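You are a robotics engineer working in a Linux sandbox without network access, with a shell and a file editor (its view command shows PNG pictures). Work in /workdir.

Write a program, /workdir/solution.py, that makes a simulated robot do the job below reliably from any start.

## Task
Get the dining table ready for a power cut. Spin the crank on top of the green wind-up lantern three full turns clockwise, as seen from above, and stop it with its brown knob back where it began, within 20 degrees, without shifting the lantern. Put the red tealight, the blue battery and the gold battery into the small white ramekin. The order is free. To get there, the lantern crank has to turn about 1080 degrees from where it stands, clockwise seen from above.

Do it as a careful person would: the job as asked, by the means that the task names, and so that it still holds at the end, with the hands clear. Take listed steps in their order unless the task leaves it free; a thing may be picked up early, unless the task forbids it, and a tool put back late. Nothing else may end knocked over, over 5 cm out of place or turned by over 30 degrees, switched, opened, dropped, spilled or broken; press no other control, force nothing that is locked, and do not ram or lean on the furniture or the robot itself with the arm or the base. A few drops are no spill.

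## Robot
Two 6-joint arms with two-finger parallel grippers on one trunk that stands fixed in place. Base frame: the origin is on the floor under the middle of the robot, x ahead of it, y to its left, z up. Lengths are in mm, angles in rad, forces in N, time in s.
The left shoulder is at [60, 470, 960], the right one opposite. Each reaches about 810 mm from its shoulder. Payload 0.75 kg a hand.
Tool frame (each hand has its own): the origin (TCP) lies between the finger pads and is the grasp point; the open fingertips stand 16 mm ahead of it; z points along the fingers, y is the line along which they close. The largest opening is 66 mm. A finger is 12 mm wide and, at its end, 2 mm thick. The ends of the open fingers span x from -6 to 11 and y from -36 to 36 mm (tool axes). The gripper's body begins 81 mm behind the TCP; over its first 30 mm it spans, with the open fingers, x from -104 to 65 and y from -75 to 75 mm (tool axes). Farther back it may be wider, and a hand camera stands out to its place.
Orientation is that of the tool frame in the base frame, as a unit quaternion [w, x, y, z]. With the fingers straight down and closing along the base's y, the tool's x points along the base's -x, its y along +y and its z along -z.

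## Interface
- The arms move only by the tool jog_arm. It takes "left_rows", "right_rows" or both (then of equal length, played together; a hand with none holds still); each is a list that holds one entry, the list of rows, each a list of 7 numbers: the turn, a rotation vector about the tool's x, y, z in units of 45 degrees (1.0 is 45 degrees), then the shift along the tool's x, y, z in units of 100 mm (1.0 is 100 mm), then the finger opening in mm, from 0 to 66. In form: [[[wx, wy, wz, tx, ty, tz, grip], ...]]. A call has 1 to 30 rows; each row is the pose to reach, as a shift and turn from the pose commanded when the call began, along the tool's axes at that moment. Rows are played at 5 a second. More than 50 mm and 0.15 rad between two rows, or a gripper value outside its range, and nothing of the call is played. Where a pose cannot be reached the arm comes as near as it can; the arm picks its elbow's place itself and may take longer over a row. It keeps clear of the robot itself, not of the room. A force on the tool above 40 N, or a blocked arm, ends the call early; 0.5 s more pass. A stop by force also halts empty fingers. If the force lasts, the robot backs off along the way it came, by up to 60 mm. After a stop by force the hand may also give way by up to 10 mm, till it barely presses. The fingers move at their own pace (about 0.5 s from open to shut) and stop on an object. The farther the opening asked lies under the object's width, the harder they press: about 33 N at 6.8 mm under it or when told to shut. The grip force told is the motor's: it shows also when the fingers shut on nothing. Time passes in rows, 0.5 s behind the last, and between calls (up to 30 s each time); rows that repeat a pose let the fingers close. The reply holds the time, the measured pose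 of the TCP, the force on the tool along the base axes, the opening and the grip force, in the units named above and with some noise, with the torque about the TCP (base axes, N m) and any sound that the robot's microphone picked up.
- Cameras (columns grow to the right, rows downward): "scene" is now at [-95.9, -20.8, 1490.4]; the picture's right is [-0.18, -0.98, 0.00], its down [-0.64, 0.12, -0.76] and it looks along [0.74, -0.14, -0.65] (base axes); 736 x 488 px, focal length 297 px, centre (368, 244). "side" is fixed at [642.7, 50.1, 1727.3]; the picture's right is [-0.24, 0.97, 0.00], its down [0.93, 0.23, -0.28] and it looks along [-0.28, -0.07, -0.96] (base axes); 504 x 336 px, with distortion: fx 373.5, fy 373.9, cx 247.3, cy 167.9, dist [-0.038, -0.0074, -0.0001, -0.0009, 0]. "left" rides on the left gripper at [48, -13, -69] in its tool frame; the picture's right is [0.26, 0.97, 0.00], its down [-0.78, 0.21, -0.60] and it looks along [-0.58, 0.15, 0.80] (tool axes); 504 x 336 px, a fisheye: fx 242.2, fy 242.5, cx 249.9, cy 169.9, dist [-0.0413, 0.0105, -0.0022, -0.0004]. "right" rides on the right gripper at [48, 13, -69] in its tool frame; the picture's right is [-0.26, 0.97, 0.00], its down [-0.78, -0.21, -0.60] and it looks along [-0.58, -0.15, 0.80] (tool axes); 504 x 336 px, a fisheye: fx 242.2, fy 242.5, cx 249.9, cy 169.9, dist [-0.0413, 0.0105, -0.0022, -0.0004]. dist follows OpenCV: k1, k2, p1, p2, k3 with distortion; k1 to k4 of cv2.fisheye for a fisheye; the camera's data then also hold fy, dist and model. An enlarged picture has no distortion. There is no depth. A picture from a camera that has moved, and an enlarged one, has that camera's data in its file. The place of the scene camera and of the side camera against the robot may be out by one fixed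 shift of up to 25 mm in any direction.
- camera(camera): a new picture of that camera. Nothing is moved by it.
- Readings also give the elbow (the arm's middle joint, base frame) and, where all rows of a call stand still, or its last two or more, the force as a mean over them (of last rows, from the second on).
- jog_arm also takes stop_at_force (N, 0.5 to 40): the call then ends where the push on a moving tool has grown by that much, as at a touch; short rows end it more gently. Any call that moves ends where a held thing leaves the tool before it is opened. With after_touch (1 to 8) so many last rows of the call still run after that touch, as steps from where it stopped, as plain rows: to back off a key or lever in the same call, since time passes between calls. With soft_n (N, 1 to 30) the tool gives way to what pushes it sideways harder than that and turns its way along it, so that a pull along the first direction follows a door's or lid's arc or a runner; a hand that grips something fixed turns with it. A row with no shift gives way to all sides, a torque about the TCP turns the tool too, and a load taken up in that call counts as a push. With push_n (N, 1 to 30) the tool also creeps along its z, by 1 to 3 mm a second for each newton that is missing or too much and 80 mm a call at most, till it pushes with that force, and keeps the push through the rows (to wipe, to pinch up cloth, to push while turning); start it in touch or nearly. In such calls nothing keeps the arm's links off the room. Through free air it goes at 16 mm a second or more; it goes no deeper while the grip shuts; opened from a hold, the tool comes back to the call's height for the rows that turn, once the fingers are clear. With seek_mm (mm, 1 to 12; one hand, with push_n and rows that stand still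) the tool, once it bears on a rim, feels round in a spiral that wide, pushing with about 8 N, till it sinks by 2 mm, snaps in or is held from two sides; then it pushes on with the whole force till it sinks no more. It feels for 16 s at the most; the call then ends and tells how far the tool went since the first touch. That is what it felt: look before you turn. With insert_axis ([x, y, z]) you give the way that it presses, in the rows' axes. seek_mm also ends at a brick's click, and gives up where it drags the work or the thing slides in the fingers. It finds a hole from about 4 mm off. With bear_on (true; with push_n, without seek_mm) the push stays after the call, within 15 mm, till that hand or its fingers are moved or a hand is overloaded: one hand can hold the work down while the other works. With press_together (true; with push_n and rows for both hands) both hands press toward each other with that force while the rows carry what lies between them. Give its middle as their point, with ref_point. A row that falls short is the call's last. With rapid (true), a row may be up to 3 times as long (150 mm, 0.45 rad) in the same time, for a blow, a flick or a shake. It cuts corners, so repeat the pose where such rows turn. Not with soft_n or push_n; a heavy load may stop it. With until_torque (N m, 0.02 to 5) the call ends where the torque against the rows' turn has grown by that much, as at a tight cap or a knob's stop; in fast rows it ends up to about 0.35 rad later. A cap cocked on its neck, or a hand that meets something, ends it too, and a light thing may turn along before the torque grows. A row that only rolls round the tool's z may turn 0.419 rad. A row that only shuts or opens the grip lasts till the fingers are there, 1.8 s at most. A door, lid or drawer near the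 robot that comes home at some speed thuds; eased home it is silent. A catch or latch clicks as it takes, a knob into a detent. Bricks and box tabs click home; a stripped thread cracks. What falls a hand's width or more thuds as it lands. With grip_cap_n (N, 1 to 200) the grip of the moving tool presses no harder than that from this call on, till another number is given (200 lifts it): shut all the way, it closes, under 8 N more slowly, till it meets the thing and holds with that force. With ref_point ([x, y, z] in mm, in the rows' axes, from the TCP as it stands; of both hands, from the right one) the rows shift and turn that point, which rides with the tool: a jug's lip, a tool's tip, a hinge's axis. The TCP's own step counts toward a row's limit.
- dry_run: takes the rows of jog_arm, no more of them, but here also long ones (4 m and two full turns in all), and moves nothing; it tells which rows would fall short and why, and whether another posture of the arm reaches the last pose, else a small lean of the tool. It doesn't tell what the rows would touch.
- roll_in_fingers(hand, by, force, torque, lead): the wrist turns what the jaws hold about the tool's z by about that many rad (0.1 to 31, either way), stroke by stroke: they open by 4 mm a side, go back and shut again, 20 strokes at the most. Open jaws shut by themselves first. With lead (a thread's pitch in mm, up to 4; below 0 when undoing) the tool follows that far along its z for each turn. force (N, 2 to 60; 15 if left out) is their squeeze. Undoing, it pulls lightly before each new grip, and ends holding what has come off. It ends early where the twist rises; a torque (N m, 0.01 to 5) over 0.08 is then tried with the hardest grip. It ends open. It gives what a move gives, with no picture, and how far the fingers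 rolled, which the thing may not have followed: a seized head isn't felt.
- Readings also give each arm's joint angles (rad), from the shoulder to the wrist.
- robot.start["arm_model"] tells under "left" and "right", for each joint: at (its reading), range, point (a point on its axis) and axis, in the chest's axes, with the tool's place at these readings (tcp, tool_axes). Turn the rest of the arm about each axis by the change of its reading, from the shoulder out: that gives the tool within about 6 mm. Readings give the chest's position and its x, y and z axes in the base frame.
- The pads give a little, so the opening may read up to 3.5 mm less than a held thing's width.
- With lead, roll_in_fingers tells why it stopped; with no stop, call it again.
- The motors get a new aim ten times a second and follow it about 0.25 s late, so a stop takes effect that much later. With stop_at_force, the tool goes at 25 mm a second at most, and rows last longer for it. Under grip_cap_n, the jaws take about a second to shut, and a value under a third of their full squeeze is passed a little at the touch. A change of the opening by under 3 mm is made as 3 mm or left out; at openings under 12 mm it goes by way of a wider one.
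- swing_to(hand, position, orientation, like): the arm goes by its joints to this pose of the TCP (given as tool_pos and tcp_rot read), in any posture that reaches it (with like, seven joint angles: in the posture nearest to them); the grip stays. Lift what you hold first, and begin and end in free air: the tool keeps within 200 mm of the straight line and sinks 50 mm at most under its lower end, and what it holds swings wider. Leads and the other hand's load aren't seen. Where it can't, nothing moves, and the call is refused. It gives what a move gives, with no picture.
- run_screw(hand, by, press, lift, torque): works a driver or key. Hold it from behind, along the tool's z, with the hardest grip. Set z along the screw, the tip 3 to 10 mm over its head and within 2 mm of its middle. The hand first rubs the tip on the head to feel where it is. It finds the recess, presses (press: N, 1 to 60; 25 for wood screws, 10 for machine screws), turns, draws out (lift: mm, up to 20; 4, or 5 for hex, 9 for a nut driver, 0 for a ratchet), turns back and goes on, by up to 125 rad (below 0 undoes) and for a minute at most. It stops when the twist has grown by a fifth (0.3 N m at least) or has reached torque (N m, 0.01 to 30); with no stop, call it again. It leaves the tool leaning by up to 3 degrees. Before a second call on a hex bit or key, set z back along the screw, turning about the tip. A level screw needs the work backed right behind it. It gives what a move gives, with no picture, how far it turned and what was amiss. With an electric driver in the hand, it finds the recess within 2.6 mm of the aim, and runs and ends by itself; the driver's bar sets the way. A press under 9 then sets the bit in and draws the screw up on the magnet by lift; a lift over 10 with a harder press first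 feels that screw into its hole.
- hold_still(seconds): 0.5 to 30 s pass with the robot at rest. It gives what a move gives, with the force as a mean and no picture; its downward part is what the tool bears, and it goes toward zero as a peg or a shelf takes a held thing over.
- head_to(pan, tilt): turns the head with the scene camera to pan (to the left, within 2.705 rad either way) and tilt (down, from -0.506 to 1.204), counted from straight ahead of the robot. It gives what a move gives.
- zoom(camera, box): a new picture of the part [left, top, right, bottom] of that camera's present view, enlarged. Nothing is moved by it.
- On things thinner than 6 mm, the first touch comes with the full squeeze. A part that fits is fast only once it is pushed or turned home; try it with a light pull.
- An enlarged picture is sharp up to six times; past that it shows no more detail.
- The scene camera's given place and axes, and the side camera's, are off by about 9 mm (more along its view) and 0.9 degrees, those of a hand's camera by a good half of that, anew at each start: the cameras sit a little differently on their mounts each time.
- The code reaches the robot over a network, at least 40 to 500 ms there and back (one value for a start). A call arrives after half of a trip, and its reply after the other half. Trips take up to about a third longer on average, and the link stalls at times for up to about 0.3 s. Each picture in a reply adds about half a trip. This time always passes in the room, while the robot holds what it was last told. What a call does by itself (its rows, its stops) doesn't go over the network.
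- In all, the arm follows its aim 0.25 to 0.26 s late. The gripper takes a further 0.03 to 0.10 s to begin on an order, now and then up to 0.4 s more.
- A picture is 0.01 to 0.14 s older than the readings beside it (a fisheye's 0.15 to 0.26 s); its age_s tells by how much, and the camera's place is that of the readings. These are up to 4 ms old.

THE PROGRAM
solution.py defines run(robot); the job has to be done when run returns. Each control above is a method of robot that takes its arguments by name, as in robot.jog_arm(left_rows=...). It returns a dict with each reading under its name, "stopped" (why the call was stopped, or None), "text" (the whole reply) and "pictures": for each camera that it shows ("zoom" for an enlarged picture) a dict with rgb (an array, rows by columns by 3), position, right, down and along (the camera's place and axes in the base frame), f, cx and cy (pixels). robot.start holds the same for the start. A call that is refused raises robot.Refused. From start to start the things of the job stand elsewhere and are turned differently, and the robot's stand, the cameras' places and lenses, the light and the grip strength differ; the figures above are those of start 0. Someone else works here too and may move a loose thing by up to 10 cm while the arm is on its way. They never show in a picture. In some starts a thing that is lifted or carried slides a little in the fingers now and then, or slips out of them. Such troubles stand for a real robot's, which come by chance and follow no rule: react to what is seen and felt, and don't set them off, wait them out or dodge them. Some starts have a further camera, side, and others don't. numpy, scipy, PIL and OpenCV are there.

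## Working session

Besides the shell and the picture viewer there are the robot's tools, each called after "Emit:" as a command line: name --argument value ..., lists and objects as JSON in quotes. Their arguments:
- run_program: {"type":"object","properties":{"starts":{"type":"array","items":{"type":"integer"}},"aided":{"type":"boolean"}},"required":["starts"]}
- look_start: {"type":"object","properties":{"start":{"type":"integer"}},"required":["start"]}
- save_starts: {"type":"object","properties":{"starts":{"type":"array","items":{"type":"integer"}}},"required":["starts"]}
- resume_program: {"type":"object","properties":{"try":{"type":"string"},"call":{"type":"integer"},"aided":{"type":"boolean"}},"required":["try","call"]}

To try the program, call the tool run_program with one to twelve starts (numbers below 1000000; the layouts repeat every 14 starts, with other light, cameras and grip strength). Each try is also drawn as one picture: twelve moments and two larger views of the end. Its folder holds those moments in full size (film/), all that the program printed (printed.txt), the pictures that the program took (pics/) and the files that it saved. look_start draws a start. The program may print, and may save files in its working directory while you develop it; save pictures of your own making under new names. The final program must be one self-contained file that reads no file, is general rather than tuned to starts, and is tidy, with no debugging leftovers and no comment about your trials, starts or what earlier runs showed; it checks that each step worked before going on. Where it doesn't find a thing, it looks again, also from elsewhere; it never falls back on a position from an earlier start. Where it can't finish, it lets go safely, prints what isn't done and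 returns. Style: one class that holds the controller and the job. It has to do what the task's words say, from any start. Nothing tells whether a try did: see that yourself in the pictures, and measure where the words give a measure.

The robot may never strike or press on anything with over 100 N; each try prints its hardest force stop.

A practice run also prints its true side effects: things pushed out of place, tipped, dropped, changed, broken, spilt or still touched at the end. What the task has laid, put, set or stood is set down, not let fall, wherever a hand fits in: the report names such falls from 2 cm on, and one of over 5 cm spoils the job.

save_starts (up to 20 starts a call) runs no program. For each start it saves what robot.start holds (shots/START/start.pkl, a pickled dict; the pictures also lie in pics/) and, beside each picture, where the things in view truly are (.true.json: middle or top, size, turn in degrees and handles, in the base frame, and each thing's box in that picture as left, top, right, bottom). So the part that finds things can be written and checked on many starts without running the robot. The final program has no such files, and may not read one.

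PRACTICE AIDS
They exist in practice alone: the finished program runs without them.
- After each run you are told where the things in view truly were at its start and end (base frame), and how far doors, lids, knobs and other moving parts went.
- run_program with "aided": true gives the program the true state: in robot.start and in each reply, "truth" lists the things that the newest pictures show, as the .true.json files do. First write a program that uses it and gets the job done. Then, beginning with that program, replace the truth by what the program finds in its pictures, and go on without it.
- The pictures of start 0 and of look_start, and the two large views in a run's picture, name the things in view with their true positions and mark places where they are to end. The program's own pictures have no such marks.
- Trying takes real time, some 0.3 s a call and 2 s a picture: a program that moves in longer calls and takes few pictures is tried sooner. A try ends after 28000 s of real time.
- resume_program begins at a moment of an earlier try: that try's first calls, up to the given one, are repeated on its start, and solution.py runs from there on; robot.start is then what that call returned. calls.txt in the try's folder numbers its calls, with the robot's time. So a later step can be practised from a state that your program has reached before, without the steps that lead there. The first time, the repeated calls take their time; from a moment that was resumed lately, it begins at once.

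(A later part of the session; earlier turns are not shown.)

Emit:
run_program --starts '[5011,7022,12067,130,13079,14093,15108,16124,17141,18159,19178,20198]' --aided false

```text
start 5011: the program ran to its end; ended at 394 s after 213 calls; force stops 0; side effects: none; picture: runs/040_start5011/film.png
truly, at the start (base frame, mm): lantern crank middle [586.0, -36.0, 944.0], turned to 0.0 degrees (shut 0.0, open 360.0); tealight middle [679.0, 204.0, 767.0], turned -90.0 degrees; ramekin top [438.0, -14.0, 764.0], turned -135.0 degrees; rechargeable battery middle [574.0, -218.0, 767.0], turned -80.0 degrees; rechargeable battery middle [453.0, 96.0, 767.0], turned -69.0 degrees; ramekin middle [438.0, -14.0, 783.0], turned -135.0 degrees; wind-up lantern middle [608.0, -14.0, 835.0], turned -135.0 degrees
truly, at the end (base frame, mm): lantern crank middle [587.0, -39.0, 944.0], turned to 1076.0 degrees (shut 0.0, open 360.0); tealight middle [434.0, -16.0, 786.0], turned -120.0 degrees; ramekin top [438.0, -13.0, 764.0], turned -135.0 degrees; rechargeable battery middle [447.0, -12.0, 771.0], turned -69.0 degrees; rechargeable battery middle [423.0, -20.0, 771.0], turned -66.0 degrees
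truly, parts that move: lantern crank turns from 0 (shut) to 360 (open) degrees: 0 at the start, 0 to 1076 on the way, 1076 at the end; salt mill top turns from 0 (shut) to 360 (open) degrees: 0 at the start, 0 to 0 on the way, 0 at the end; wallet flap turns from 0 (shut) to 175 (open) degrees: -0 at the start, -0 to -0 on the way, -0 at the end
Done.

start 7022: the program ran to its end; ended at 349 s after 213 calls; force stops 0; side effects: none; picture: runs/040_start7022/film.png
truly, at the start (base frame, mm): lantern crank middle [551.0, -71.0, 944.0], turned to 0.0 degrees (shut 0.0, open 360.0); tealight middle [525.0, 94.0, 767.0], turned -131.0 degrees; ramekin top [403.0, -49.0, 764.0], turned -135.0 degrees; rechargeable battery middle [622.0, -249.0, 767.0], turned -149.0 degrees; rechargeable battery middle [459.0, 104.0, 767.0], turned -152.0 degrees; ramekin middle [403.0, -49.0, 783.0], turned -135.0 degrees; wind-up lantern middle [573.0, -49.0, 835.0], turned -135.0 degrees
truly, at the end (base frame, mm): lantern crank middle [553.0, -74.0, 944.0], turned to 1072.9 degrees (shut 0.0, open 360.0); tealight middle [402.0, -53.0, 785.0], turned -169.0 degrees; ramekin top [403.0, -50.0, 764.0], turned -135.0 degrees; rechargeable battery middle [394.0, -45.0, 771.0], turned -125.0 degrees; rechargeable battery middle [412.0, -59.0, 771.0], turned -124.0 degrees
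truly, parts that move: lantern crank turns from 0 (shut) to 360 (open) degrees: 0 at the start, 0 to 1072.9 on the way, 1072.9 at the end; lunch bag flap turns from 0 (shut) to 140 (open) degrees: -0 at the start, -0 to -0 on the way, -0 at the end; wallet flap turns from 0 (shut) to 175 (open) degrees: -0 at the start, -0 to -0 on the way, -0 at the end; salt mill top turns from 0 (shut) to 360 (open) degrees: 0 at the start, 0 to 0 on the way, 0 at the end
Done.

start 12067: the program ran to its end; ended at 333 s after 202 calls; force stops 0; side effects: none; picture: runs/040_start12067/film.png
truly, at the start (base frame, mm): lantern crank middle [586.0, -36.0, 944.0], turned to 0.0 degrees (shut 0.0, open 360.0); tealight middle [679.0, 204.0, 767.0], turned -90.0 degrees; ramekin top [438.0, -14.0, 764.0], turned -135.0 degrees; rechargeable battery middle [574.0, -218.0, 767.0], turned -80.0 degrees; rechargeable battery middle [453.0, 95.0, 767.0], turned -69.0 degrees; ramekin middle [438.0, -14.0, 783.0], turned -135.0 degrees; wind-up lantern middle [608.0, -14.0, 835.0], turned -135.0 degrees
truly, at the end (base frame, mm): lantern crank middle [588.0, -39.0, 944.0], turned to 1073.9 degrees (shut 0.0, open 360.0); tealight middle [437.0, -15.0, 785.0], turned -119.0 degrees; ramekin top [438.0, -14.0, 764.0], turned -135.0 degrees; rechargeable battery middle [431.0, -11.0, 771.0], turned -122.0 degrees; rechargeable battery middle [449.0, -17.0, 771.0], turned -126.0 degrees
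truly, parts that move: lantern crank turns from 0 (shut) to 360 (open) degrees: 0 at the start, 0 to 1073.9 on the way, 1073.9 at the end; salt mill top turns from 0 (shut) to 360 (open) degrees: 0 at the start, 0 to 0 on the way, 0 at the end; wallet flap turns from 0 (shut) to 175 (open) degrees: -0 at the start, -0 to -0 on the way, -0 at the end
Done.

start 130: the program ran to its end; ended at 373 s after 217 calls; force stops 0; side effects: none; picture: runs/040_start130/film.png
truly, at the start (base frame, mm): lantern crank middle [622.0, -1.0, 944.0], turned to 0.0 degrees (shut 0.0, open 360.0); tealight middle [552.0, 134.0, 767.0], turned 58.0 degrees; ramekin top [474.0, 21.0, 764.0], turned -135.0 degrees; rechargeable battery middle [538.0, -98.0, 767.0], turned -96.0 degrees; rechargeable battery middle [595.0, 263.0, 767.0], turned 80.0 degrees; ramekin middle [474.0, 21.0, 783.0], turned -135.0 degrees; wind-up lantern middle [643.0, 21.0, 835.0], turned -135.0 degrees
truly, at the end (base frame, mm): lantern crank middle [622.0, -3.0, 944.0], turned to 1074.0 degrees (shut 0.0, open 360.0); tealight middle [471.0, 22.0, 785.0], turned 39.0 degrees; ramekin top [472.0, 22.0, 764.0], turned -135.0 degrees; rechargeable battery middle [482.0, 24.0, 771.0], turned -90.0 degrees; rechargeable battery middle [465.0, 22.0, 771.0], turned 88.0 degrees
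truly, parts that move: lantern crank turns from 0 (shut) to 360 (open) degrees: 0 at the start, 0 to 1074 on the way, 1074 at the end; salt mill top turns from 0 (shut) to 360 (open) degrees: 0 at the start, 0 to 0 on the way, 0 at the end; wallet flap turns from 0 (shut) to 175 (open) degrees: -0 at the start, -0 to -0 on the way, -0 at the end
Trouble: the blue battery isn't where it was
Done.

start 13079: the program ran to its end; ended at 428 s after 254 calls; force stops 0; side effects: none; picture: runs/040_start13079/film.png
truly, at the start (base frame, mm): lantern crank middle [551.0, -71.0, 944.0], turned to 0.0 degrees (shut 0.0, open 360.0); tealight middle [533.0, 188.0, 767.0], turned -39.0 degrees; ramekin top [403.0, -49.0, 764.0], turned -135.0 degrees; rechargeable battery middle [482.0, -207.0, 767.0], turned 14.0 degrees; rechargeable battery middle [433.0, 61.0, 767.0], turned 142.0 degrees; ramekin middle [403.0, -49.0, 783.0], turned -135.0 degrees; wind-up lantern middle [573.0, -49.0, 835.0], turned -135.0 degrees
truly, at the end (base frame, mm): lantern crank middle [551.0, -72.0, 944.0], turned to 1079.4 degrees (shut 0.0, open 360.0); tealight middle [402.0, -50.0, 785.0], turned -69.0 degrees; ramekin top [403.0, -48.0, 764.0], turned -135.0 degrees; rechargeable battery middle [396.0, -43.0, 771.0], turned 37.0 degrees; rechargeable battery middle [413.0, -57.0, 771.0], turned 35.0 degrees
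truly, parts that move: lantern crank turns from 0 (shut) to 360 (open) degrees: 0 at the start, 0 to 1079.4 on the way, 1079.4 at the end; salt mill top turns from 0 (shut) to 360 (open) degrees: 0 at the start, 0 to 0 on the way, 0 at the end; lunch bag flap turns from 0 (shut) to 140 (open) degrees: -0 at the start, -0 to -0 on the way, -0 at the end; wallet flap turns from 0 (shut) to 175 (open) degrees: -0 at the start, -0 to -0 on the way, -0 at the end
Trouble: the right arm stopped: stopped in row 10 (right hand): the held thing left the tool; the commanded pose is now the measured one
Done.

start 14093: the program ran to its end; ended at 304 s after 199 calls; force stops 0; side effects: none; picture: runs/040_start14093/film.png
truly, at the start (base frame, mm): lantern crank middle [586.0, 35.0, 944.0], turned to 0.0 degrees (shut 0.0, open 360.0); tealight middle [595.0, 235.0, 767.0], turned 70.0 degrees; ramekin top [438.0, 57.0, 764.0], turned -135.0 degrees; rechargeable battery middle [514.0, -66.0, 767.0], turned 175.0 degrees; rechargeable battery middle [487.0, 168.0, 767.0], turned -156.0 degrees; ramekin middle [438.0, 57.0, 783.0], turned -135.0 degrees; wind-up lantern middle [608.0, 57.0, 835.0], turned -135.0 degrees
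truly, at the end (base frame, mm): lantern crank middle [586.0, 35.0, 944.0], turned to 1079.6 degrees (shut 0.0, open 360.0); tealight middle [438.0, 56.0, 785.0], turned 49.0 degrees; ramekin top [438.0, 57.0, 764.0], turned -135.0 degrees; rechargeable battery middle [438.0, 70.0, 771.0], turned -179.0 degrees; rechargeable battery middle [442.0, 44.0, 771.0], turned -172.0 degrees
truly, parts that move: lantern crank turns from 0 (shut) to 360 (open) degrees: 0 at the start, 0 to 1079.6 on the way, 1079.6 at the end; salt mill top turns from 0 (shut) to 360 (open) degrees: 0 at the start, 0 to 0 on the way, 0 at the end; wallet flap turns from 0 (shut) to 175 (open) degrees: -0 at the start, -0 to -0 on the way, -0 at the end
Done.

start 15108: the program ran to its end; ended at 430 s after 207 calls; force stops 0; side effects: none; picture: runs/040_start15108/film.png
truly, at the start (base frame, mm): lantern crank middle [586.0, -36.0, 944.0], turned to 0.0 degrees (shut 0.0, open 360.0); tealight middle [650.0, 275.0, 767.0], turned 149.0 degrees; ramekin top [438.0, -14.0, 764.0], turned -135.0 degrees; rechargeable battery middle [617.0, -240.0, 767.0], turned 154.0 degrees; rechargeable battery middle [545.0, 81.0, 767.0], turned -158.0 degrees; ramekin middle [438.0, -14.0, 783.0], turned -135.0 degrees; wind-up lantern middle [608.0, -14.0, 835.0], turned -135.0 degrees
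truly, at the end (base frame, mm): lantern crank middle [585.0, -35.0, 944.0], turned to 1083.2 degrees (shut 0.0, open 360.0); tealight middle [433.0, -20.0, 785.0], turned 170.0 degrees; ramekin top [438.0, -14.0, 764.0], turned -135.0 degrees; rechargeable battery middle [438.0, -10.0, 771.0], turned 150.0 degrees; rechargeable battery middle [429.0, -28.0, 771.0], turned 147.0 degrees
truly, parts that move: lantern crank turns from 0 (shut) to 360 (open) degrees: 0 at the start, 0 to 1083.2 on the way, 1083.2 at the end; lunch bag flap turns from 0 (shut) to 140 (open) degrees: -0 at the start, -0 to -0 on the way, -0 at the end; wallet flap turns from 0 (shut) to 175 (open) degrees: -0 at the start, -0 to -0 on the way, -0 at the end; salt mill top turns from 0 (shut) to 360 (open) degrees: 0 at the start, 0 to 0 on the way, 0 at the end
Done.

start 16124: the program ran to its end; ended at 358 s after 210 calls; force stops 0; side effects: none; picture: runs/040_start16124/film.png
truly, at the start (base frame, mm): lantern crank middle [586.0, -107.0, 944.0], turned to 0.0 degrees (shut 0.0, open 360.0); tealight middle [609.0, 131.0, 767.0], turned 51.0 degrees; ramekin top [438.0, -85.0, 764.0], turned -135.0 degrees; rechargeable battery middle [552.0, -204.0, 767.0], turned 35.0 degrees; rechargeable battery middle [457.0, 27.0, 767.0], turned 115.0 degrees; ramekin middle [438.0, -85.0, 783.0], turned -135.0 degrees; wind-up lantern middle [608.0, -85.0, 835.0], turned -135.0 degrees
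truly, at the end (base frame, mm): lantern crank middle [586.0, -107.0, 944.0], turned to 1079.5 degrees (shut 0.0, open 360.0); tealight middle [439.0, -83.0, 785.0], turned 22.0 degrees; ramekin top [439.0, -85.0, 764.0], turned -135.0 degrees; rechargeable battery middle [450.0, -85.0, 771.0], turned 89.0 degrees; rechargeable battery middle [427.0, -89.0, 771.0], turned 91.0 degrees
truly, parts that move: lantern crank turns from 0 (shut) to 360 (open) degrees: 0 at the start, 0 to 1079.5 on the way, 1079.5 at the end; lunch bag flap turns from 0 (shut) to 140 (open) degrees: -0 at the start, -0 to -0 on the way, -0 at the end; salt mill top turns from 0 (shut) to 360 (open) degrees: 0 at the start, 0 to 0 on the way, 0 at the end; wallet flap turns from 0 (shut) to 175 (open) degrees: -0 at the start, -0 to -0 on the way, -0 at the end
Done.

start 17141: the program ran to its end; ended at 485 s after 277 calls; force stops 0; side effects: none; picture: runs/040_start17141/film.png
truly, at the start (base frame, mm): lantern crank middle [551.0, -1.0, 944.0], turned to 0.0 degrees (shut 0.0, open 360.0); tealight middle [489.0, 113.0, 767.0], turned 176.0 degrees; ramekin top [403.0, 21.0, 764.0], turned -135.0 degrees; rechargeable battery middle [540.0, -199.0, 767.0], turned -82.0 degrees; rechargeable battery middle [502.0, 195.0, 767.0], turned -94.0 degrees; ramekin middle [403.0, 21.0, 783.0], turned -135.0 degrees; wind-up lantern middle [573.0, 21.0, 835.0], turned -135.0 degrees
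truly, at the end (base frame, mm): lantern crank middle [551.0, -3.0, 944.0], turned to 1073.3 degrees (shut 0.0, open 360.0); tealight middle [403.0, 20.0, 785.0], turned -152.0 degrees; ramekin top [403.0, 21.0, 764.0], turned -135.0 degrees; rechargeable battery middle [417.0, 28.0, 771.0], turned -70.0 degrees; rechargeable battery middle [394.0, 19.0, 771.0], turned -68.0 degrees
truly, parts that move: lantern crank turns from 0 (shut) to 360 (open) degrees: 0 at the start, 0 to 1073.3 on the way, 1073.3 at the end; salt mill top turns from 0 (shut) to 360 (open) degrees: 0 at the start, 0 to 0 on the way, 0 at the end; wallet flap turns from 0 (shut) to 175 (open) degrees: -0 at the start, -0 to -0 on the way, -0 at the end
Trouble: the red tealight isn't where it was
Trouble: the knob didn't follow the finger
Trouble: the knob didn't follow the finger
Trouble: the knob didn't follow the finger
Done.

start 18159: the program ran to its end; ended at 427 s after 237 calls; force stops 0; side effects: none; picture: runs/040_start18159/film.png
truly, at the start (base frame, mm): lantern crank middle [586.0, -36.0, 944.0], turned to 0.0 degrees (shut 0.0, open 360.0); tealight middle [648.0, 118.0, 767.0], turned 156.0 degrees; ramekin top [438.0, -14.0, 764.0], turned -135.0 degrees; rechargeable battery middle [534.0, -118.0, 767.0], turned -74.0 degrees; rechargeable battery middle [424.0, 67.0, 767.0], turned 54.0 degrees; ramekin middle [438.0, -14.0, 783.0], turned -135.0 degrees; wind-up lantern middle [608.0, -14.0, 835.0], turned -135.0 degrees
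truly, at the end (base frame, mm): lantern crank middle [586.0, -36.0, 944.0], turned to 1080.8 degrees (shut 0.0, open 360.0); tealight middle [436.0, -14.0, 785.0], turned 122.0 degrees; ramekin top [437.0, -14.0, 764.0], turned -135.0 degrees; rechargeable battery middle [427.0, -13.0, 771.0], turned -110.0 degrees; rechargeable battery middle [451.0, -17.0, 771.0], turned 73.0 degrees
truly, parts that move: lantern crank turns from 0 (shut) to 360 (open) degrees: 0 at the start, 0 to 1080.8 on the way, 1080.8 at the end; salt mill top turns from 0 (shut) to 360 (open) degrees: 0 at the start, 0 to 0 on the way, 0 at the end; wallet flap turns from 0 (shut) to 175 (open) degrees: -0 at the start, -0 to -0 on the way, -0 at the end
Trouble: the right arm stopped: stopped in row 4 (right hand): the held thing left the tool; the commanded pose is now the measured one
Done.

start 19178: the program ran to its end; ended at 316 s after 206 calls; force stops 0; side effects: none; picture: runs/040_start19178/film.png
truly, at the start (base frame, mm): lantern crank middle [586.0, -107.0, 944.0], turned to 0.0 degrees (shut 0.0, open 360.0); tealight middle [549.0, 120.0, 767.0], turned 123.0 degrees; ramekin top [438.0, -85.0, 764.0], turned -135.0 degrees; rechargeable battery middle [619.0, -195.0, 767.0], turned 44.0 degrees; rechargeable battery middle [515.0, -11.0, 767.0], turned -44.0 degrees; ramekin middle [438.0, -85.0, 783.0], turned -135.0 degrees; wind-up lantern middle [608.0, -85.0, 835.0], turned -135.0 degrees
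truly, at the end (base frame, mm): lantern crank middle [586.0, -107.0, 944.0], turned to 1080.6 degrees (shut 0.0, open 360.0); tealight middle [445.0, -84.0, 785.0], turned 107.0 degrees; ramekin top [438.0, -85.0, 764.0], turned -135.0 degrees; rechargeable battery middle [433.0, -85.0, 771.0], turned 101.0 degrees; rechargeable battery middle [454.0, -83.0, 771.0], turned -84.0 degrees
truly, parts that move: lantern crank turns from 0 (shut) to 360 (open) degrees: 0 at the start, 0 to 1080.6 on the way, 1080.6 at the end; wallet flap turns from 0 (shut) to 175 (open) degrees: -0 at the start, -0 to -0 on the way, -0 at the end; salt mill top turns from 0 (shut) to 360 (open) degrees: 0 at the start, 0 to 0 on the way, 0 at the end
Done.

start 20198: the program ran to its end; ended at 363 s after 205 calls; force stops 0; side effects: none; picture: runs/040_start20198/film.png
truly, at the start (base frame, mm): lantern crank middle [586.0, -107.0, 944.0], turned to 0.0 degrees (shut 0.0, open 360.0); tealight middle [609.0, 131.0, 767.0], turned 51.0 degrees; ramekin top [438.0, -85.0, 764.0], turned -135.0 degrees; rechargeable battery middle [552.0, -204.0, 767.0], turned 35.0 degrees; rechargeable battery middle [457.0, 27.0, 767.0], turned 115.0 degrees; ramekin middle [438.0, -85.0, 783.0], turned -135.0 degrees; wind-up lantern middle [608.0, -85.0, 835.0], turned -135.0 degrees
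truly, at the end (base frame, mm): lantern crank middle [587.0, -109.0, 944.0], turned to 1075.2 degrees (shut 0.0, open 360.0); tealight middle [435.0, -84.0, 785.0], turned 43.0 degrees; ramekin top [435.0, -85.0, 764.0], turned -138.0 degrees; rechargeable battery middle [422.0, -84.0, 771.0], turned 74.0 degrees; rechargeable battery middle [447.0, -91.0, 771.0], turned 67.0 degrees; ramekin middle [435.0, -85.0, 783.0], turned -138.0 degrees
truly, parts that move: lantern crank turns from 0 (shut) to 360 (open) degrees: 0 at the start, 0 to 1075.2 on the way, 1075.2 at the end; salt mill top turns from 0 (shut) to 360 (open) degrees: 0 at the start, 0 to 0 on the way, 0 at the end; wallet flap turns from 0 (shut) to 175 (open) degrees: -0 at the start, -0 to -0 on the way, -0 at the end
Done.
```

```bash
cd /workdir; ls runs | tail -30; cat runs/040_start17141/notes.txt; cat runs/040_start17141/printed.txt | head -50
```

```text
038_start153
038_start154
038_start155
038_start156
038_start157
038_start158
039_start1001
039_start10046
039_start11056
039_start12067
039_start2002
039_start3004
039_start4007
039_start5011
039_start6016
039_start7022
039_start8029
039_start9037
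040_start12067
040_start130
040_start13079
040_start14093
040_start15108
040_start16124
040_start17141
040_start18159
040_start19178
040_start20198
040_start5011
040_start7022
table [763,761,766] [-2,1] [3,-2] [-2,3]
blue r n2 [-5,0] td-3 F[11,6,7] w13 rel [10,3,5] [-5,-14] in [12,5,0,290]
gold l n2 [0,0] td-1 F[-2,1,14] w13 rel [-6,-2,4] [-5,-7] in [14,6,0,649] [-8,-3,0,292]
red  l n2 [-15,0] td1 F[9,-5,8] w36 rel [2,-2,19] [-10,0] in [14,4,0,1010] [-8,-3,0,292] [-1,-1,18,-147]
0 185 367 545 732 903 (1077)
Trouble: the red tealight isn't where it was
Trouble: the knob didn't follow the finger
Trouble: the knob didn't follow the finger
Trouble: the knob didn't follow the finger
Done.
```

```bash
cd /workdir; sed -n 1,460p main.py
```

```text
"""Readies the table for a power cut: puts the batteries and the tealight into the ramekin and winds the lantern.

Lengths are in mm. A thing's pose is (x, y, z, lean about x, lean about y, turn), with the angles in degrees.
An arm's posture is its six moving joints in rad, mirrored so that both arms share one model.
"""
import itertools

import cv2
import numpy as np
from scipy.optimize import least_squares
from scipy.spatial.transform import Rotation

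HANDS = ("left", "right")
UP = np.array([0.0, 0.0, 1.0])
norm = np.linalg.norm


# ---------------------------------------------------------------- geometry

def unit(v):
    return v / norm(v)


def turn(vector):
    return cv2.Rodrigues(np.array(vector, float))[0]


def rot_y(a):
    return turn((0, a, 0))


def rot_z(a):
    return turn((0, 0, a))


def rotvec(R):
    return Rotation.from_matrix(R).as_rotvec()


def wrapped(angle, period=360):
    return (angle + period / 2) % period - period / 2


def axes_of(x):
    return turn(np.radians([x[3], x[4], 0])) @ rot_z(np.radians(x[5]))


def placed(points, x):
    return x[:3] + points @ axes_of(x).T


def lathe(*profile):
    """Points on the rings (radius, height) of a round body."""
    a = np.linspace(0, 2 * np.pi, 36, endpoint=False)
    return np.vstack([np.c_[r * np.cos(a), r * np.sin(a), np.full(36, z)] for r, z in profile])


def block(*spans):
    return np.array(list(itertools.product(*(np.linspace(a, b, abs(b - a) // 19 + 2) for a, b in spans))))


def finger(opening, side, length):
    """The corners of a finger's wedge-shaped end, in the tool frame."""
    return np.array([(x, side * y, 16 - h) for h in (0, length) for x in (-2.5 - 0.318 * h, 7.5 + 0.202 * h)
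                     for y in (opening / 2 + 0.085 * h, opening / 2 + 1.6 + 0.428 * h)])


def finger_points(opening):
    """Points all along the edges of both fingers, in the tool frame."""
    tips = [finger(opening, side, h)[4:] for side in (1, -1) for h in (*range(0, 48, 4), 54, 62)]
    return np.vstack(tips + [block((-31, 31), (-27 - int(opening) // 2, 27 + int(opening) // 2), (-56, -69))])


def tool_frames(yaws, pitches, rolls):
    """Orientations with the fingers down, leaning by pitch about the closing line and by roll across it."""
    for yaw, pitch, roll in itertools.product(np.radians(yaws), np.radians(pitches), np.radians(rolls)):
        yield rot_z(yaw) @ turn((roll, 0, 0)) @ rot_y(np.pi - pitch), pitch, roll


GRIPPER_BODY = np.vstack([block((-38, 32), (-75, 75), (-78, -104)), block((38, 65), (-26, 26), (-69, -97)),
                          block((-62, -110), (-22, 22), (-95, -145)), block((-32, 32), (-32, 32), (-110, -230))])

# The lantern, about the middle of its cap's top, with the crank along x.
CRANK, KNOB_RADIUS = 40.0, 12.0
LANTERN_BASE = lathe((61.8, -150), (55.5, -91.6))
LANTERN_CAP = lathe((51.5, -21.3), (51.5, -10.5), (49.5, -3.4), (20, 0))
KNOB = lathe((7.6, 21), (KNOB_RADIUS, 40.2), (11.1, 58.7), (8.8, 61.9)) + (CRANK, 0, 0)

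# The other things: the ramekin about the middle of its rim, the rest about their middles.
# A battery lies along x with its bare end ahead, so the coloured sleeve sits back from its middle.
# mark: the coloured part; patch: its size in plan; edge: the share of its outline that has to show as an edge.
RAMEKIN_DEPTH, RAMEKIN_FLOOR, RAMEKIN_MOUTH = 40.0, 33.0, 38.6
RAMEKIN_WHITE = np.array([1.03, 1.0, 0.95])
SLEEVE_BACK = 8.7
SLEEVE = lathe((6.5, -17), (6.5, 17))[:, [2, 0, 1]] - (SLEEVE_BACK, 0, 0)
BARE_END = lathe((6.5, 17 - SLEEVE_BACK), (6.5, 24))[:, [2, 0, 1]]
BATTERY = dict(height=7.2, width=14.5, mark=SLEEVE, patch=(35, 14), edge=0.45, radius=27,
               body=lathe(*((7.2, s) for s in np.linspace(-25, 25, 7)))[::3, [2, 0, 1]])
TEALIGHT = dict(height=7.2, width=38.0, mark=lathe((18, 7)), patch=(31, 31), edge=0.45, radius=20,
                body=lathe((19, -7.2), (10, -7.2), (19, 7.5))[::2])
THINGS = {
    "blue battery": BATTERY,
    "gold battery": dict(BATTERY, mark=SLEEVE * (1, 0.94, 0.94), edge=0.28),       # its flanks mirror the table
    "red tealight": TEALIGHT,
    "overturned tealight": dict(TEALIGHT, mark=lathe((18.8, 7))),
    "ramekin": dict(height=44.0, mark=lathe((43.2, 0)), patch=(90, 74), radius=44),
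    "lantern": dict(height=146.0, radius=62),
}
BATTERIES = ("blue battery", "gold battery")
LOOSE = BATTERIES + ("red tealight",)

# How the level, open hand meets the knob in each half turn. Side 1 pushes leftwards with the right finger, side -1
# rightwards with the left one. Against the knob's course (0 is straight away from the shoulder): the hand's yaw, and
# how far the knob stands ahead of the fingertips. The yaw keeps the push near the course, so the lantern stays put.
STROKES = {1: ((-10, 32, 53, 137, 185), (-42, -42, -42, 42, 42), (-5, -3, -9, -21, -37)),
           -1: ((0, 38, 95, 115, 140, 167, 190), (-42, -42, 15, 15, 15, 42, 42), (5, -7, -16, -22, -18, -10, -5))}
WINDING = 1080.0
CRANK_OPENING = 64.0
GRIP_N = 20
LIFT = 36.0
WORK_RADIUS = 520.0                                                 # how far from the lantern things are sought


# ---------------------------------------------------------------- pictures

def project(pic, points):
    d = np.atleast_2d(points) - pic["position"]
    x, y, z = d @ pic["right"], d @ pic["down"], d @ pic["along"]
    scale = 1 / np.maximum(z, 1e-6)
    if pic.get("model") == "fisheye":
        r = np.hypot(x, y)
        t = np.arctan2(r, z)
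        scale = t * (1 + sum(k * t ** (2 * i + 2) for i, k in enumerate(pic["dist"]))) / np.maximum(r, 1e-9)
    return np.c_[pic["cx"] + pic["f"] * x * scale, pic["cy"] + pic.get("fy", pic["f"]) * y * scale]


def rays(pic, pixels):
    return pic["along"] + (np.atleast_2d(pixels) - (pic["cx"], pic["cy"])) / pic["f"] @ [pic["right"], pic["down"]]


def on_level(pic, pixels, z):
    d = rays(pic, pixels)
    return pic["position"] + d * (z - pic["position"][2]) / np.minimum(d[:, 2:], -1e-3)


def at_height(pic, x, z):
    """The pose slid along the line of sight to the level z, and set level."""
    return np.r_[on_level(pic, project(pic, x[:3]), z)[0], 0, 0, x[5]]


def pixels_per_mm(pic, point):
    return pic["f"] / max((point - pic["position"]) @ pic["along"], 20)


def spans_for(pic, x, lengths):
    """These lengths at the pose x, in pixels."""
    return [max(3, round(length * pixels_per_mm(pic, x[:3]))) for length in lengths]


def carried(pic, p, R):
    """The picture with its camera turned by R and shifted by p."""
    return dict(pic, position=p + R @ pic["position"], **{k: R @ pic[k] for k in ("right", "down", "along")})


def log_colours(pic):
    return np.moveaxis(np.log(cv2.GaussianBlur(pic["rgb"].astype(np.float32), (0, 0), 1.0) + 8), 2, 0).copy()


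def colour_of(name, pic):
    """A mask of the thing's colour, and a score that is high on the thing and low beside it."""
    r, g, b = log_colours(pic)
    yellow = 2 * g - r - b
    yellow -= np.median(yellow)
    dark = np.float32(np.percentile(r, 70)) - r
    if name == "red tealight":
        return (yellow < -0.6) & (r - b > 0.7), np.clip(-yellow, 0, 1.0)
    if name == "overturned tealight":
        chroma = np.ptp([r, g, b], axis=0)
        return (chroma < 0.36) & (g > 4.3) & (2 * g - r - b > -0.15), -np.clip(chroma, 0.25, 0.65)
    if name == "blue battery":
        return (b - r > 0.45) & (g - r > 0.15), np.clip(b - r, -0.7, 0.7)
    if name == "gold battery":
        deep = r - b > 0.8                                          # even where the gold mirrors the lantern
        green = cv2.dilate(((g - r > 0.12) & (r - b < 0.5)).astype(np.uint8), np.ones((7, 7))) > 0
        hue = np.where(((r - g > 0.03) | deep) & ~green, 3 * g - 2 * r - b, -1)
        return (hue > 0.1) & (r > 4.0 - 0.5 * deep), np.clip(hue, -0.15, 0.25)
    if name == "ramekin":
        return (r - b < np.median(r - b) - 0.22) & (g > 4.5), 2 * np.clip(b - r, -0.55, 0) + 0.5 * b
    if name == "lantern":
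        return (g - r > 0.12) & (g - b > 0.25), np.clip(g - r, -0.4, 0.25)
    if name == "knob":
        score = np.clip(np.minimum(3.3 * (r - g), 2 * dark), 0, 1)
        return score > 0.55, score
    return dark > 0.55, np.clip(dark, 0.15, 0.7)


def patches(mask, bridge):
    """The pixels (column, row) of each larger patch of the mask, with gaps up to that wide bridged."""
    mask = cv2.morphologyEx(mask.astype(np.uint8), cv2.MORPH_CLOSE, np.ones((int(bridge) | 1,) * 2))
    _, labels, stats, _ = cv2.connectedComponentsWithStats(mask)
    largest = 1 + np.argsort(-stats[1:, cv2.CC_STAT_AREA])[:30]
    return [np.argwhere(labels == k)[:, ::-1] for k in largest if stats[k, cv2.CC_STAT_AREA] > 30]


def spot(pic, name, z):
    """Rough poses on the level z of the patches that have the thing's colour and about its size, best first."""
    shape, found = THINGS[name], []
    scale = pic["f"] / (pic["position"][2] - z)
    for pixels in patches(colour_of(name, pic)[0] & ~pic["hidden"], 3 * scale):
        points = on_level(pic, pixels, z)
        spread, directions = np.linalg.eigh(np.cov(points[:, :2].T))
        misfit = np.abs(np.log(np.sqrt(12 * np.abs(spread[::-1]) + 1) / shape["patch"])).max()
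        if misfit < 0.6:
            x = np.array([0, 0, 0, 0, 0, np.degrees(np.arctan2(directions[1, 1], directions[0, 1]))])
            x[:2] = (points.mean(0) - placed(shape["mark"], x).mean(0))[:2]
            found.append((misfit, x + (0, 0, z, 0, 0, 0)))
    return [x for _, x in sorted(found, key=lambda f: f[0])]


def silhouette(pic, points):
    return cv2.convexHull(project(pic, points).astype(np.float32))[:, 0].astype(float)


def sides(polygon):
    edge = np.roll(polygon, -1, 0) - polygon
    length = np.maximum(norm(edge, axis=1), 1e-6)
    return edge, length, np.c_[edge[:, 1], -edge[:, 0]] / length[:, None]


def outside(polygon, pixels):
    """How far each pixel lies outside a convex polygon."""
    _, length, normal = sides(polygon)
    return (pixels @ normal.T - (polygon * normal).sum(1))[:, length > 0.05].max(1, initial=-1e3)


def fill(pic, bodies, grow=0):
    mask = np.zeros(pic["rgb"].shape[:2], np.uint8)
    for body in bodies:
        polygon = np.round(np.clip(silhouette(pic, body), -1e4, 1e4)).astype(np.int32)
        cv2.fillConvexPoly(mask, polygon, 1)
        if grow:
            cv2.polylines(mask, [polygon], True, 1, 2 * grow)
    return mask > 0


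def edges_near(score, polygon, span, hidden):
    """The pixels near a polygon where the score falls most steeply outwards; how many of its samples are in sight,
    and how many there are."""
    edge, length, normal = sides(polygon)
    ends = np.cumsum(length)
    s = np.arange(0, ends[-1], max(min(4.0, ends[-1] / 60), ends[-1] / 600))[:-1]
    i = np.searchsorted(ends, s)
    at, normal = polygon[i] + edge[i] * (1 - (ends[i] - s) / length[i])[:, None], normal[i]
    seen = ((at > 4) & (at < np.array(score.shape[::-1]) - 5)).all(1)
    seen[seen] = ~hidden[at[seen, 1].astype(int), at[seen, 0].astype(int)]
    at, normal = at[seen], normal[seen]
    if len(at) == 0:
        return at, 0, len(s)
    t = np.arange(-span - 3, span + 4.0)
    where = (at[:, None] + t[:, None] * normal[:, None]).astype(np.float32)
    profile = cv2.remap(score, where, None, cv2.INTER_LINEAR, borderMode=cv2.BORDER_REPLICATE)
    drop = profile[:, :-4] - profile[:, 4:]
    k = drop[:, 1:-1].argmax(1) + 1
    a, b, c = (drop[np.arange(len(k)), k + j] for j in (-1, 0, 1))
    shift = t[k + 2] + np.clip(0.5 * (a - c) / np.minimum(a - 2 * b + c, -1e-6), -1, 1)
    return (at + shift[:, None] * normal)[b > max(0.1, 0.3 * np.percentile(b, 75))], len(at), len(s)


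def fit(pic, parts, x, doubt, spans, prior=None):
    """Moves convex parts (points and score picture; later ones stand in front) onto their edges. Gives the pose, and
    for each part the share of its visible outline that lies on an edge and the share of its outline in sight."""
    x = np.array(x, float)
    prior = x if prior is None else prior

    def misses(x):
        return [outside(silhouette(pic, placed(points, x)), at) for (points, _), (at, _, _) in zip(parts, found)]

    for span in spans:
        bodies = [placed(points, x) for points, _ in parts]
        found = [edges_near(score, silhouette(pic, bodies[k]), span, pic["hidden"] | fill(pic, bodies[k + 1:], 4))
                 for k, (_, score) in enumerate(parts)]
        for _ in range(3):
            r = np.concatenate(misses(x))
            J = np.array([(np.concatenate(misses(x + e)) - r) / 0.02 for e in np.eye(6) * 0.02]).T
            weight, hold = 1 / (1 + (4 * r / span) ** 2), (span / 2 / np.array(doubt)) ** 2
            x = x - np.linalg.solve(J.T @ (J * weight[:, None]) + np.diag(hold),
                                    J.T @ (r * weight) + hold * (x - prior))
    return x, np.array([(np.sum(np.abs(r) < 1.8) / max(n, 1), n / total) for r, (_, n, total) in zip(misses(x), found)])


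def align(pic, mask, parts, x, slack):
    """The pose, shifted square to the view by up to slack, that best lays the parts on the mask."""
    scale = pixels_per_mm(pic, x[:3])
    pad = int(slack * scale / 4) + 1
    layers = np.where(mask, 1, -0.7) * ~pic["hidden"], fill(pic, [placed(points, x) for points in parts])
    evidence, shape = (cv2.resize(a.astype(np.float32), None, fx=0.25, fy=0.25, interpolation=cv2.INTER_AREA)
                       for a in layers)
    match = cv2.matchTemplate(np.pad(evidence, pad), shape, cv2.TM_CCORR)
    down, right = (np.array(np.unravel_index(match.argmax(), match.shape)) - pad) * 4 / scale
    return np.r_[x[:3] + right * pic["right"] + down * pic["down"], x[3:]]


def area_of(pic, parts, x, grow=0):
    """Where the first of these convex parts shows at the pose x; the others stand in front of it."""
    first, *others = (placed(points, x) for points in parts)
    return fill(pic, [first], grow) & ~fill(pic, others) & ~pic["hidden"]


def share(mask, area):
    return mask[area].sum() / max(area.sum(), 1)


def best_cover(pic, mask, parts, poses, penalty):
    """The pose at which the first part covers most of the mask, and least beside it."""
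    evidence = np.where(mask, 1, -penalty)
    return max(poses, key=lambda x: evidence[area_of(pic, parts, x)].sum())


def fit_fingers(pic, opening):
    """How well the fingers' model can be laid on their picture near the tips, and by what shift."""
    def fingers(length, shift=0):
        return [finger(opening, side, length) + shift for side in (1, -1)]

    def fitted(depth):
        guess = align(pic, mask, fingers(45), np.array([0, 0, depth, 0, 0, 0]), 14)
        shift = fit(pic, [(points, score) for points in fingers(45)], guess, (8, 8, 8, 0.01, 0.01, 0.01),
                    (40, 20, 10, 5, 3), np.zeros(6))[0][:3]
        return (mask == fill(pic, fingers(62, shift)))[fill(pic, fingers(22, shift), 25)].mean(), shift

    mask, score = colour_of("fingers", pic)
    return max(map(fitted, (-9, 0, 9)), key=lambda result: result[0])


def fit_rim(pic, x, slack, rise, doubt):
    """The ramekin's pose, sought within slack of x and within rise of its height, or None."""
    score = colour_of("ramekin", pic)[1]
    known = np.pad(np.where(pic["hidden"], np.nan, score), 1, constant_values=np.nan)
    centres = x[:3] + np.mgrid[-slack:slack + 1:3, -slack:slack + 1:3, -rise:rise + 1:3].reshape(3, -1).T

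    def ring(radius):
        at = project(pic, (centres[:, None] + lathe((radius, 0))).reshape(-1, 3))
        column, row = np.clip(at + 1.5, 0, np.array(known.shape[::-1]) - 1).astype(int).T
        return known[row, column].reshape(len(centres), -1)

    rim = ring(41)
    gain = np.nansum(np.clip(rim - ring(46), -0.25, 0.25), 1) + np.nansum(np.clip(rim - ring(35), -0.25, 0.1), 1)
    # Where the white wall backs the rim's outer edge, its inner edge shows instead.
    edges = [(THINGS["ramekin"]["mark"], score), (lathe((RAMEKIN_MOUTH, 0)), -score)]
    spans = spans_for(pic, x, (4, 2.5, 1.8, 1.2, 0))
    guesses = [np.r_[centre, 0, 0, 0] for centre in centres[np.argsort(-gain)[:3]]]
    fits = [fit(pic, edges, fit(pic, edges[:1], y, doubt, spans[:2])[0], doubt, spans[2:], y) for y in guesses]
    x, (outer, inner) = max(fits, key=lambda result: 2 * result[1][0, 0] + result[1][1, 0])
    return x if outer[0] > 0.3 and outer[0] + inner[0] > 0.7 and outer[1] > 0.5 else None


def white_balance(pic, x):
    """The gains for red, green and blue that give the rim of the ramekin, at the pose x, its true colour."""
    rim = np.median(pic["rgb"][area_of(pic, [lathe((42.3, 0)), lathe((39.5, 0))], x)], axis=0)
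    return RAMEKIN_WHITE * rim[1] / rim


def inside_and_around(pic, parts, x):
    """Where the first part shows at the pose x, and a band round it."""
    inner, near, far = (area_of(pic, parts, x, by) for by in (0, *spans_for(pic, x, (2, 6))))
    return inner, far & ~near


def fit_mark(pic, name, x, doubt, axes=np.eye(3), slide=0):
    """The pose at which the thing's coloured part fits the picture, or None.
    axes: how the thing lies in that pose; slide: how far along the frame's x it is sought."""
    mask, score = colour_of(name, pic)
    parts = [THINGS[name]["mark"] @ axes.T]
    if name in BATTERIES and unit(pic["position"] - x[:3]) @ axes_of(x) @ axes[:, 0] > 0.2:
        parts.append(BARE_END @ axes.T)
    x = best_cover(pic, mask, parts, [x + (by, 0, 0, 0, 0, 0) for by in range(-slide, slide + 1, 2)], 0.3)
    x, match = fit(pic, list(zip(parts, (score, -np.maximum(score, 0)))), x, doubt, spans_for(pic, x, (5, 2.5, 1.2, 0)))
    inner, around = inside_and_around(pic, parts, x)
    coloured = share(mask, inner) > 0.4 and share(mask, around) < 0.15
    return x if coloured and match[0, 0] > THINGS[name]["edge"] and match[:, 1].max() > 0.35 else None


def fit_lantern(pic, x, slack, swing, doubt):
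    """The lantern's pose, with the crank's angle (sought within swing) as its turn, or None."""
    green, green_score = colour_of("lantern", pic)
    brown, brown_score = colour_of("knob", pic)
    body = [(LANTERN_BASE, green_score), (LANTERN_CAP, green_score)]
    for _ in range(2 if slack else 0):
        x = align(pic, green, (LANTERN_BASE, LANTERN_CAP), x, slack)
    prior = x
    x, _ = fit(pic, body, x, doubt, (30, 15, 8, 5) if slack else (16, 8, 5))
    x = best_cover(pic, brown, [KNOB], [x + (0, 0, 0, 0, 0, by) for by in range(-swing, swing + 1, 3)], 1)
    x, (_, cap, knob) = fit(pic, body + [(KNOB, brown_score)], x, doubt, (10, 5, 3), np.r_[prior[:5], x[5]])
    coloured = share(brown, area_of(pic, [KNOB], x)) > 0.72 and share(green, area_of(pic, [LANTERN_CAP, KNOB], x)) > 0.6
    return x if coloured and cap[0] > 0.15 and knob[1] > 0.4 else None


def reversed_battery(x):
    """The battery's pose with the same sleeve, but with its bare end the other way."""
    return np.r_[placed(np.array([-2 * SLEEVE_BACK, 0, 0]), x), x[3:5], x[5] + 180]


def bare_end_evidence(pic, x):
    """Positive if grey metal shows where the pose has the battery's bare end rather than at its other end."""
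    chroma = np.ptp(log_colours(pic), axis=0)
    back = block((8, 24), (-3, 3), (0, 6))
    areas = [area_of(pic, [back], y) for y in (x, reversed_battery(x))]
    ahead, behind = (np.percentile(chroma[area], 25) if area.any() else 0.4 for area in areas)
    return behind - ahead


def vivid_sleeve(pic, x):
    """Whether a battery's sleeve at the pose x has a stronger colour than what is round it, unlike sunlit wood."""
    chroma = np.ptp(log_colours(pic), axis=0)
    inner, around = inside_and_around(pic, [SLEEVE], x)
    return around.any() and share(chroma > np.median(chroma[around]) + 0.2, inner) > 0.3


# ---------------------------------------------------------------- the robot and its job

class PowerCut:
    """The arms' controller, the use of the cameras, and the job. Trouble in a step is raised as RuntimeError."""

    def __init__(self, robot):
        self.robot, self.now = robot, robot.start
        model = robot.start["arm_model"]
        arm = np.array(model["right"]["point"] + [model["right"]["tcp"]])
        self.shoulder = {h: np.add(model[h]["point"][1], robot.start["chest position"]) for h in HANDS}
        self.links = norm(np.diff(arm[[1, 3, 5, 7]], axis=0), axis=1)
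        self.bend = np.arccos(unit(arm[3] - arm[1]) @ UP) - model["right"]["at"][1]
        self.sent = {}                                              # the posture last commanded
        self.grip = {h: CRANK_OPENING for h in HANDS}
        self.offset = {h: np.zeros(6) for h in HANDS}               # true joint angles less their readings
        self.falling = {h: np.zeros(6, int) for h in HANDS}         # 1 for a joint whose angle last went down
        self.lag = {h: np.array([[-2.5, 5, -1, -3.5, -2, -4], [2.5, -2, 15, 3.5, 6, 4]]) / 1000 for h in HANDS}
        self.camera = {}                                            # for the hands, in the tool frame
        for h in HANDS:
            p, R = self.read_pose(h)
            self.camera[h] = carried(robot.start["pictures"][h], -R.T @ p, R.T)
        self.camera_shift = {"scene": np.zeros(3)}                  # corrections of the cameras' given places
        self.gains = {}                                             # each camera's white balance
        self.sightings = {h: [] for h in HANDS}
        self.table = None
        self.table_for = {}                                         # the table's height as each arm reckons it
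        self.where = {}
        self.held = None
        self.lifted = set()
        self.contents = {}                                          # poses from the middle of the ramekin's rim
        self.knob = self.knob_goal = None                           # angles that count whole turns
        self.wound = False
        self.tries = 0                                              # how often the present step has failed
        self.tidy = True                                            # whether the hands are empty and clear

    # ------------------------------------------------------------ arm model

    def read_pose(self, hand):
        w, x, y, z = self.now[hand + "_tcp_rot"]
        return np.array(self.now[hand + "_tool_pos"], float), Rotation.from_quat([x, y, z, w]).as_matrix()

    def posture(self, hand):
        mirror = -1 if hand == "left" else 1
```

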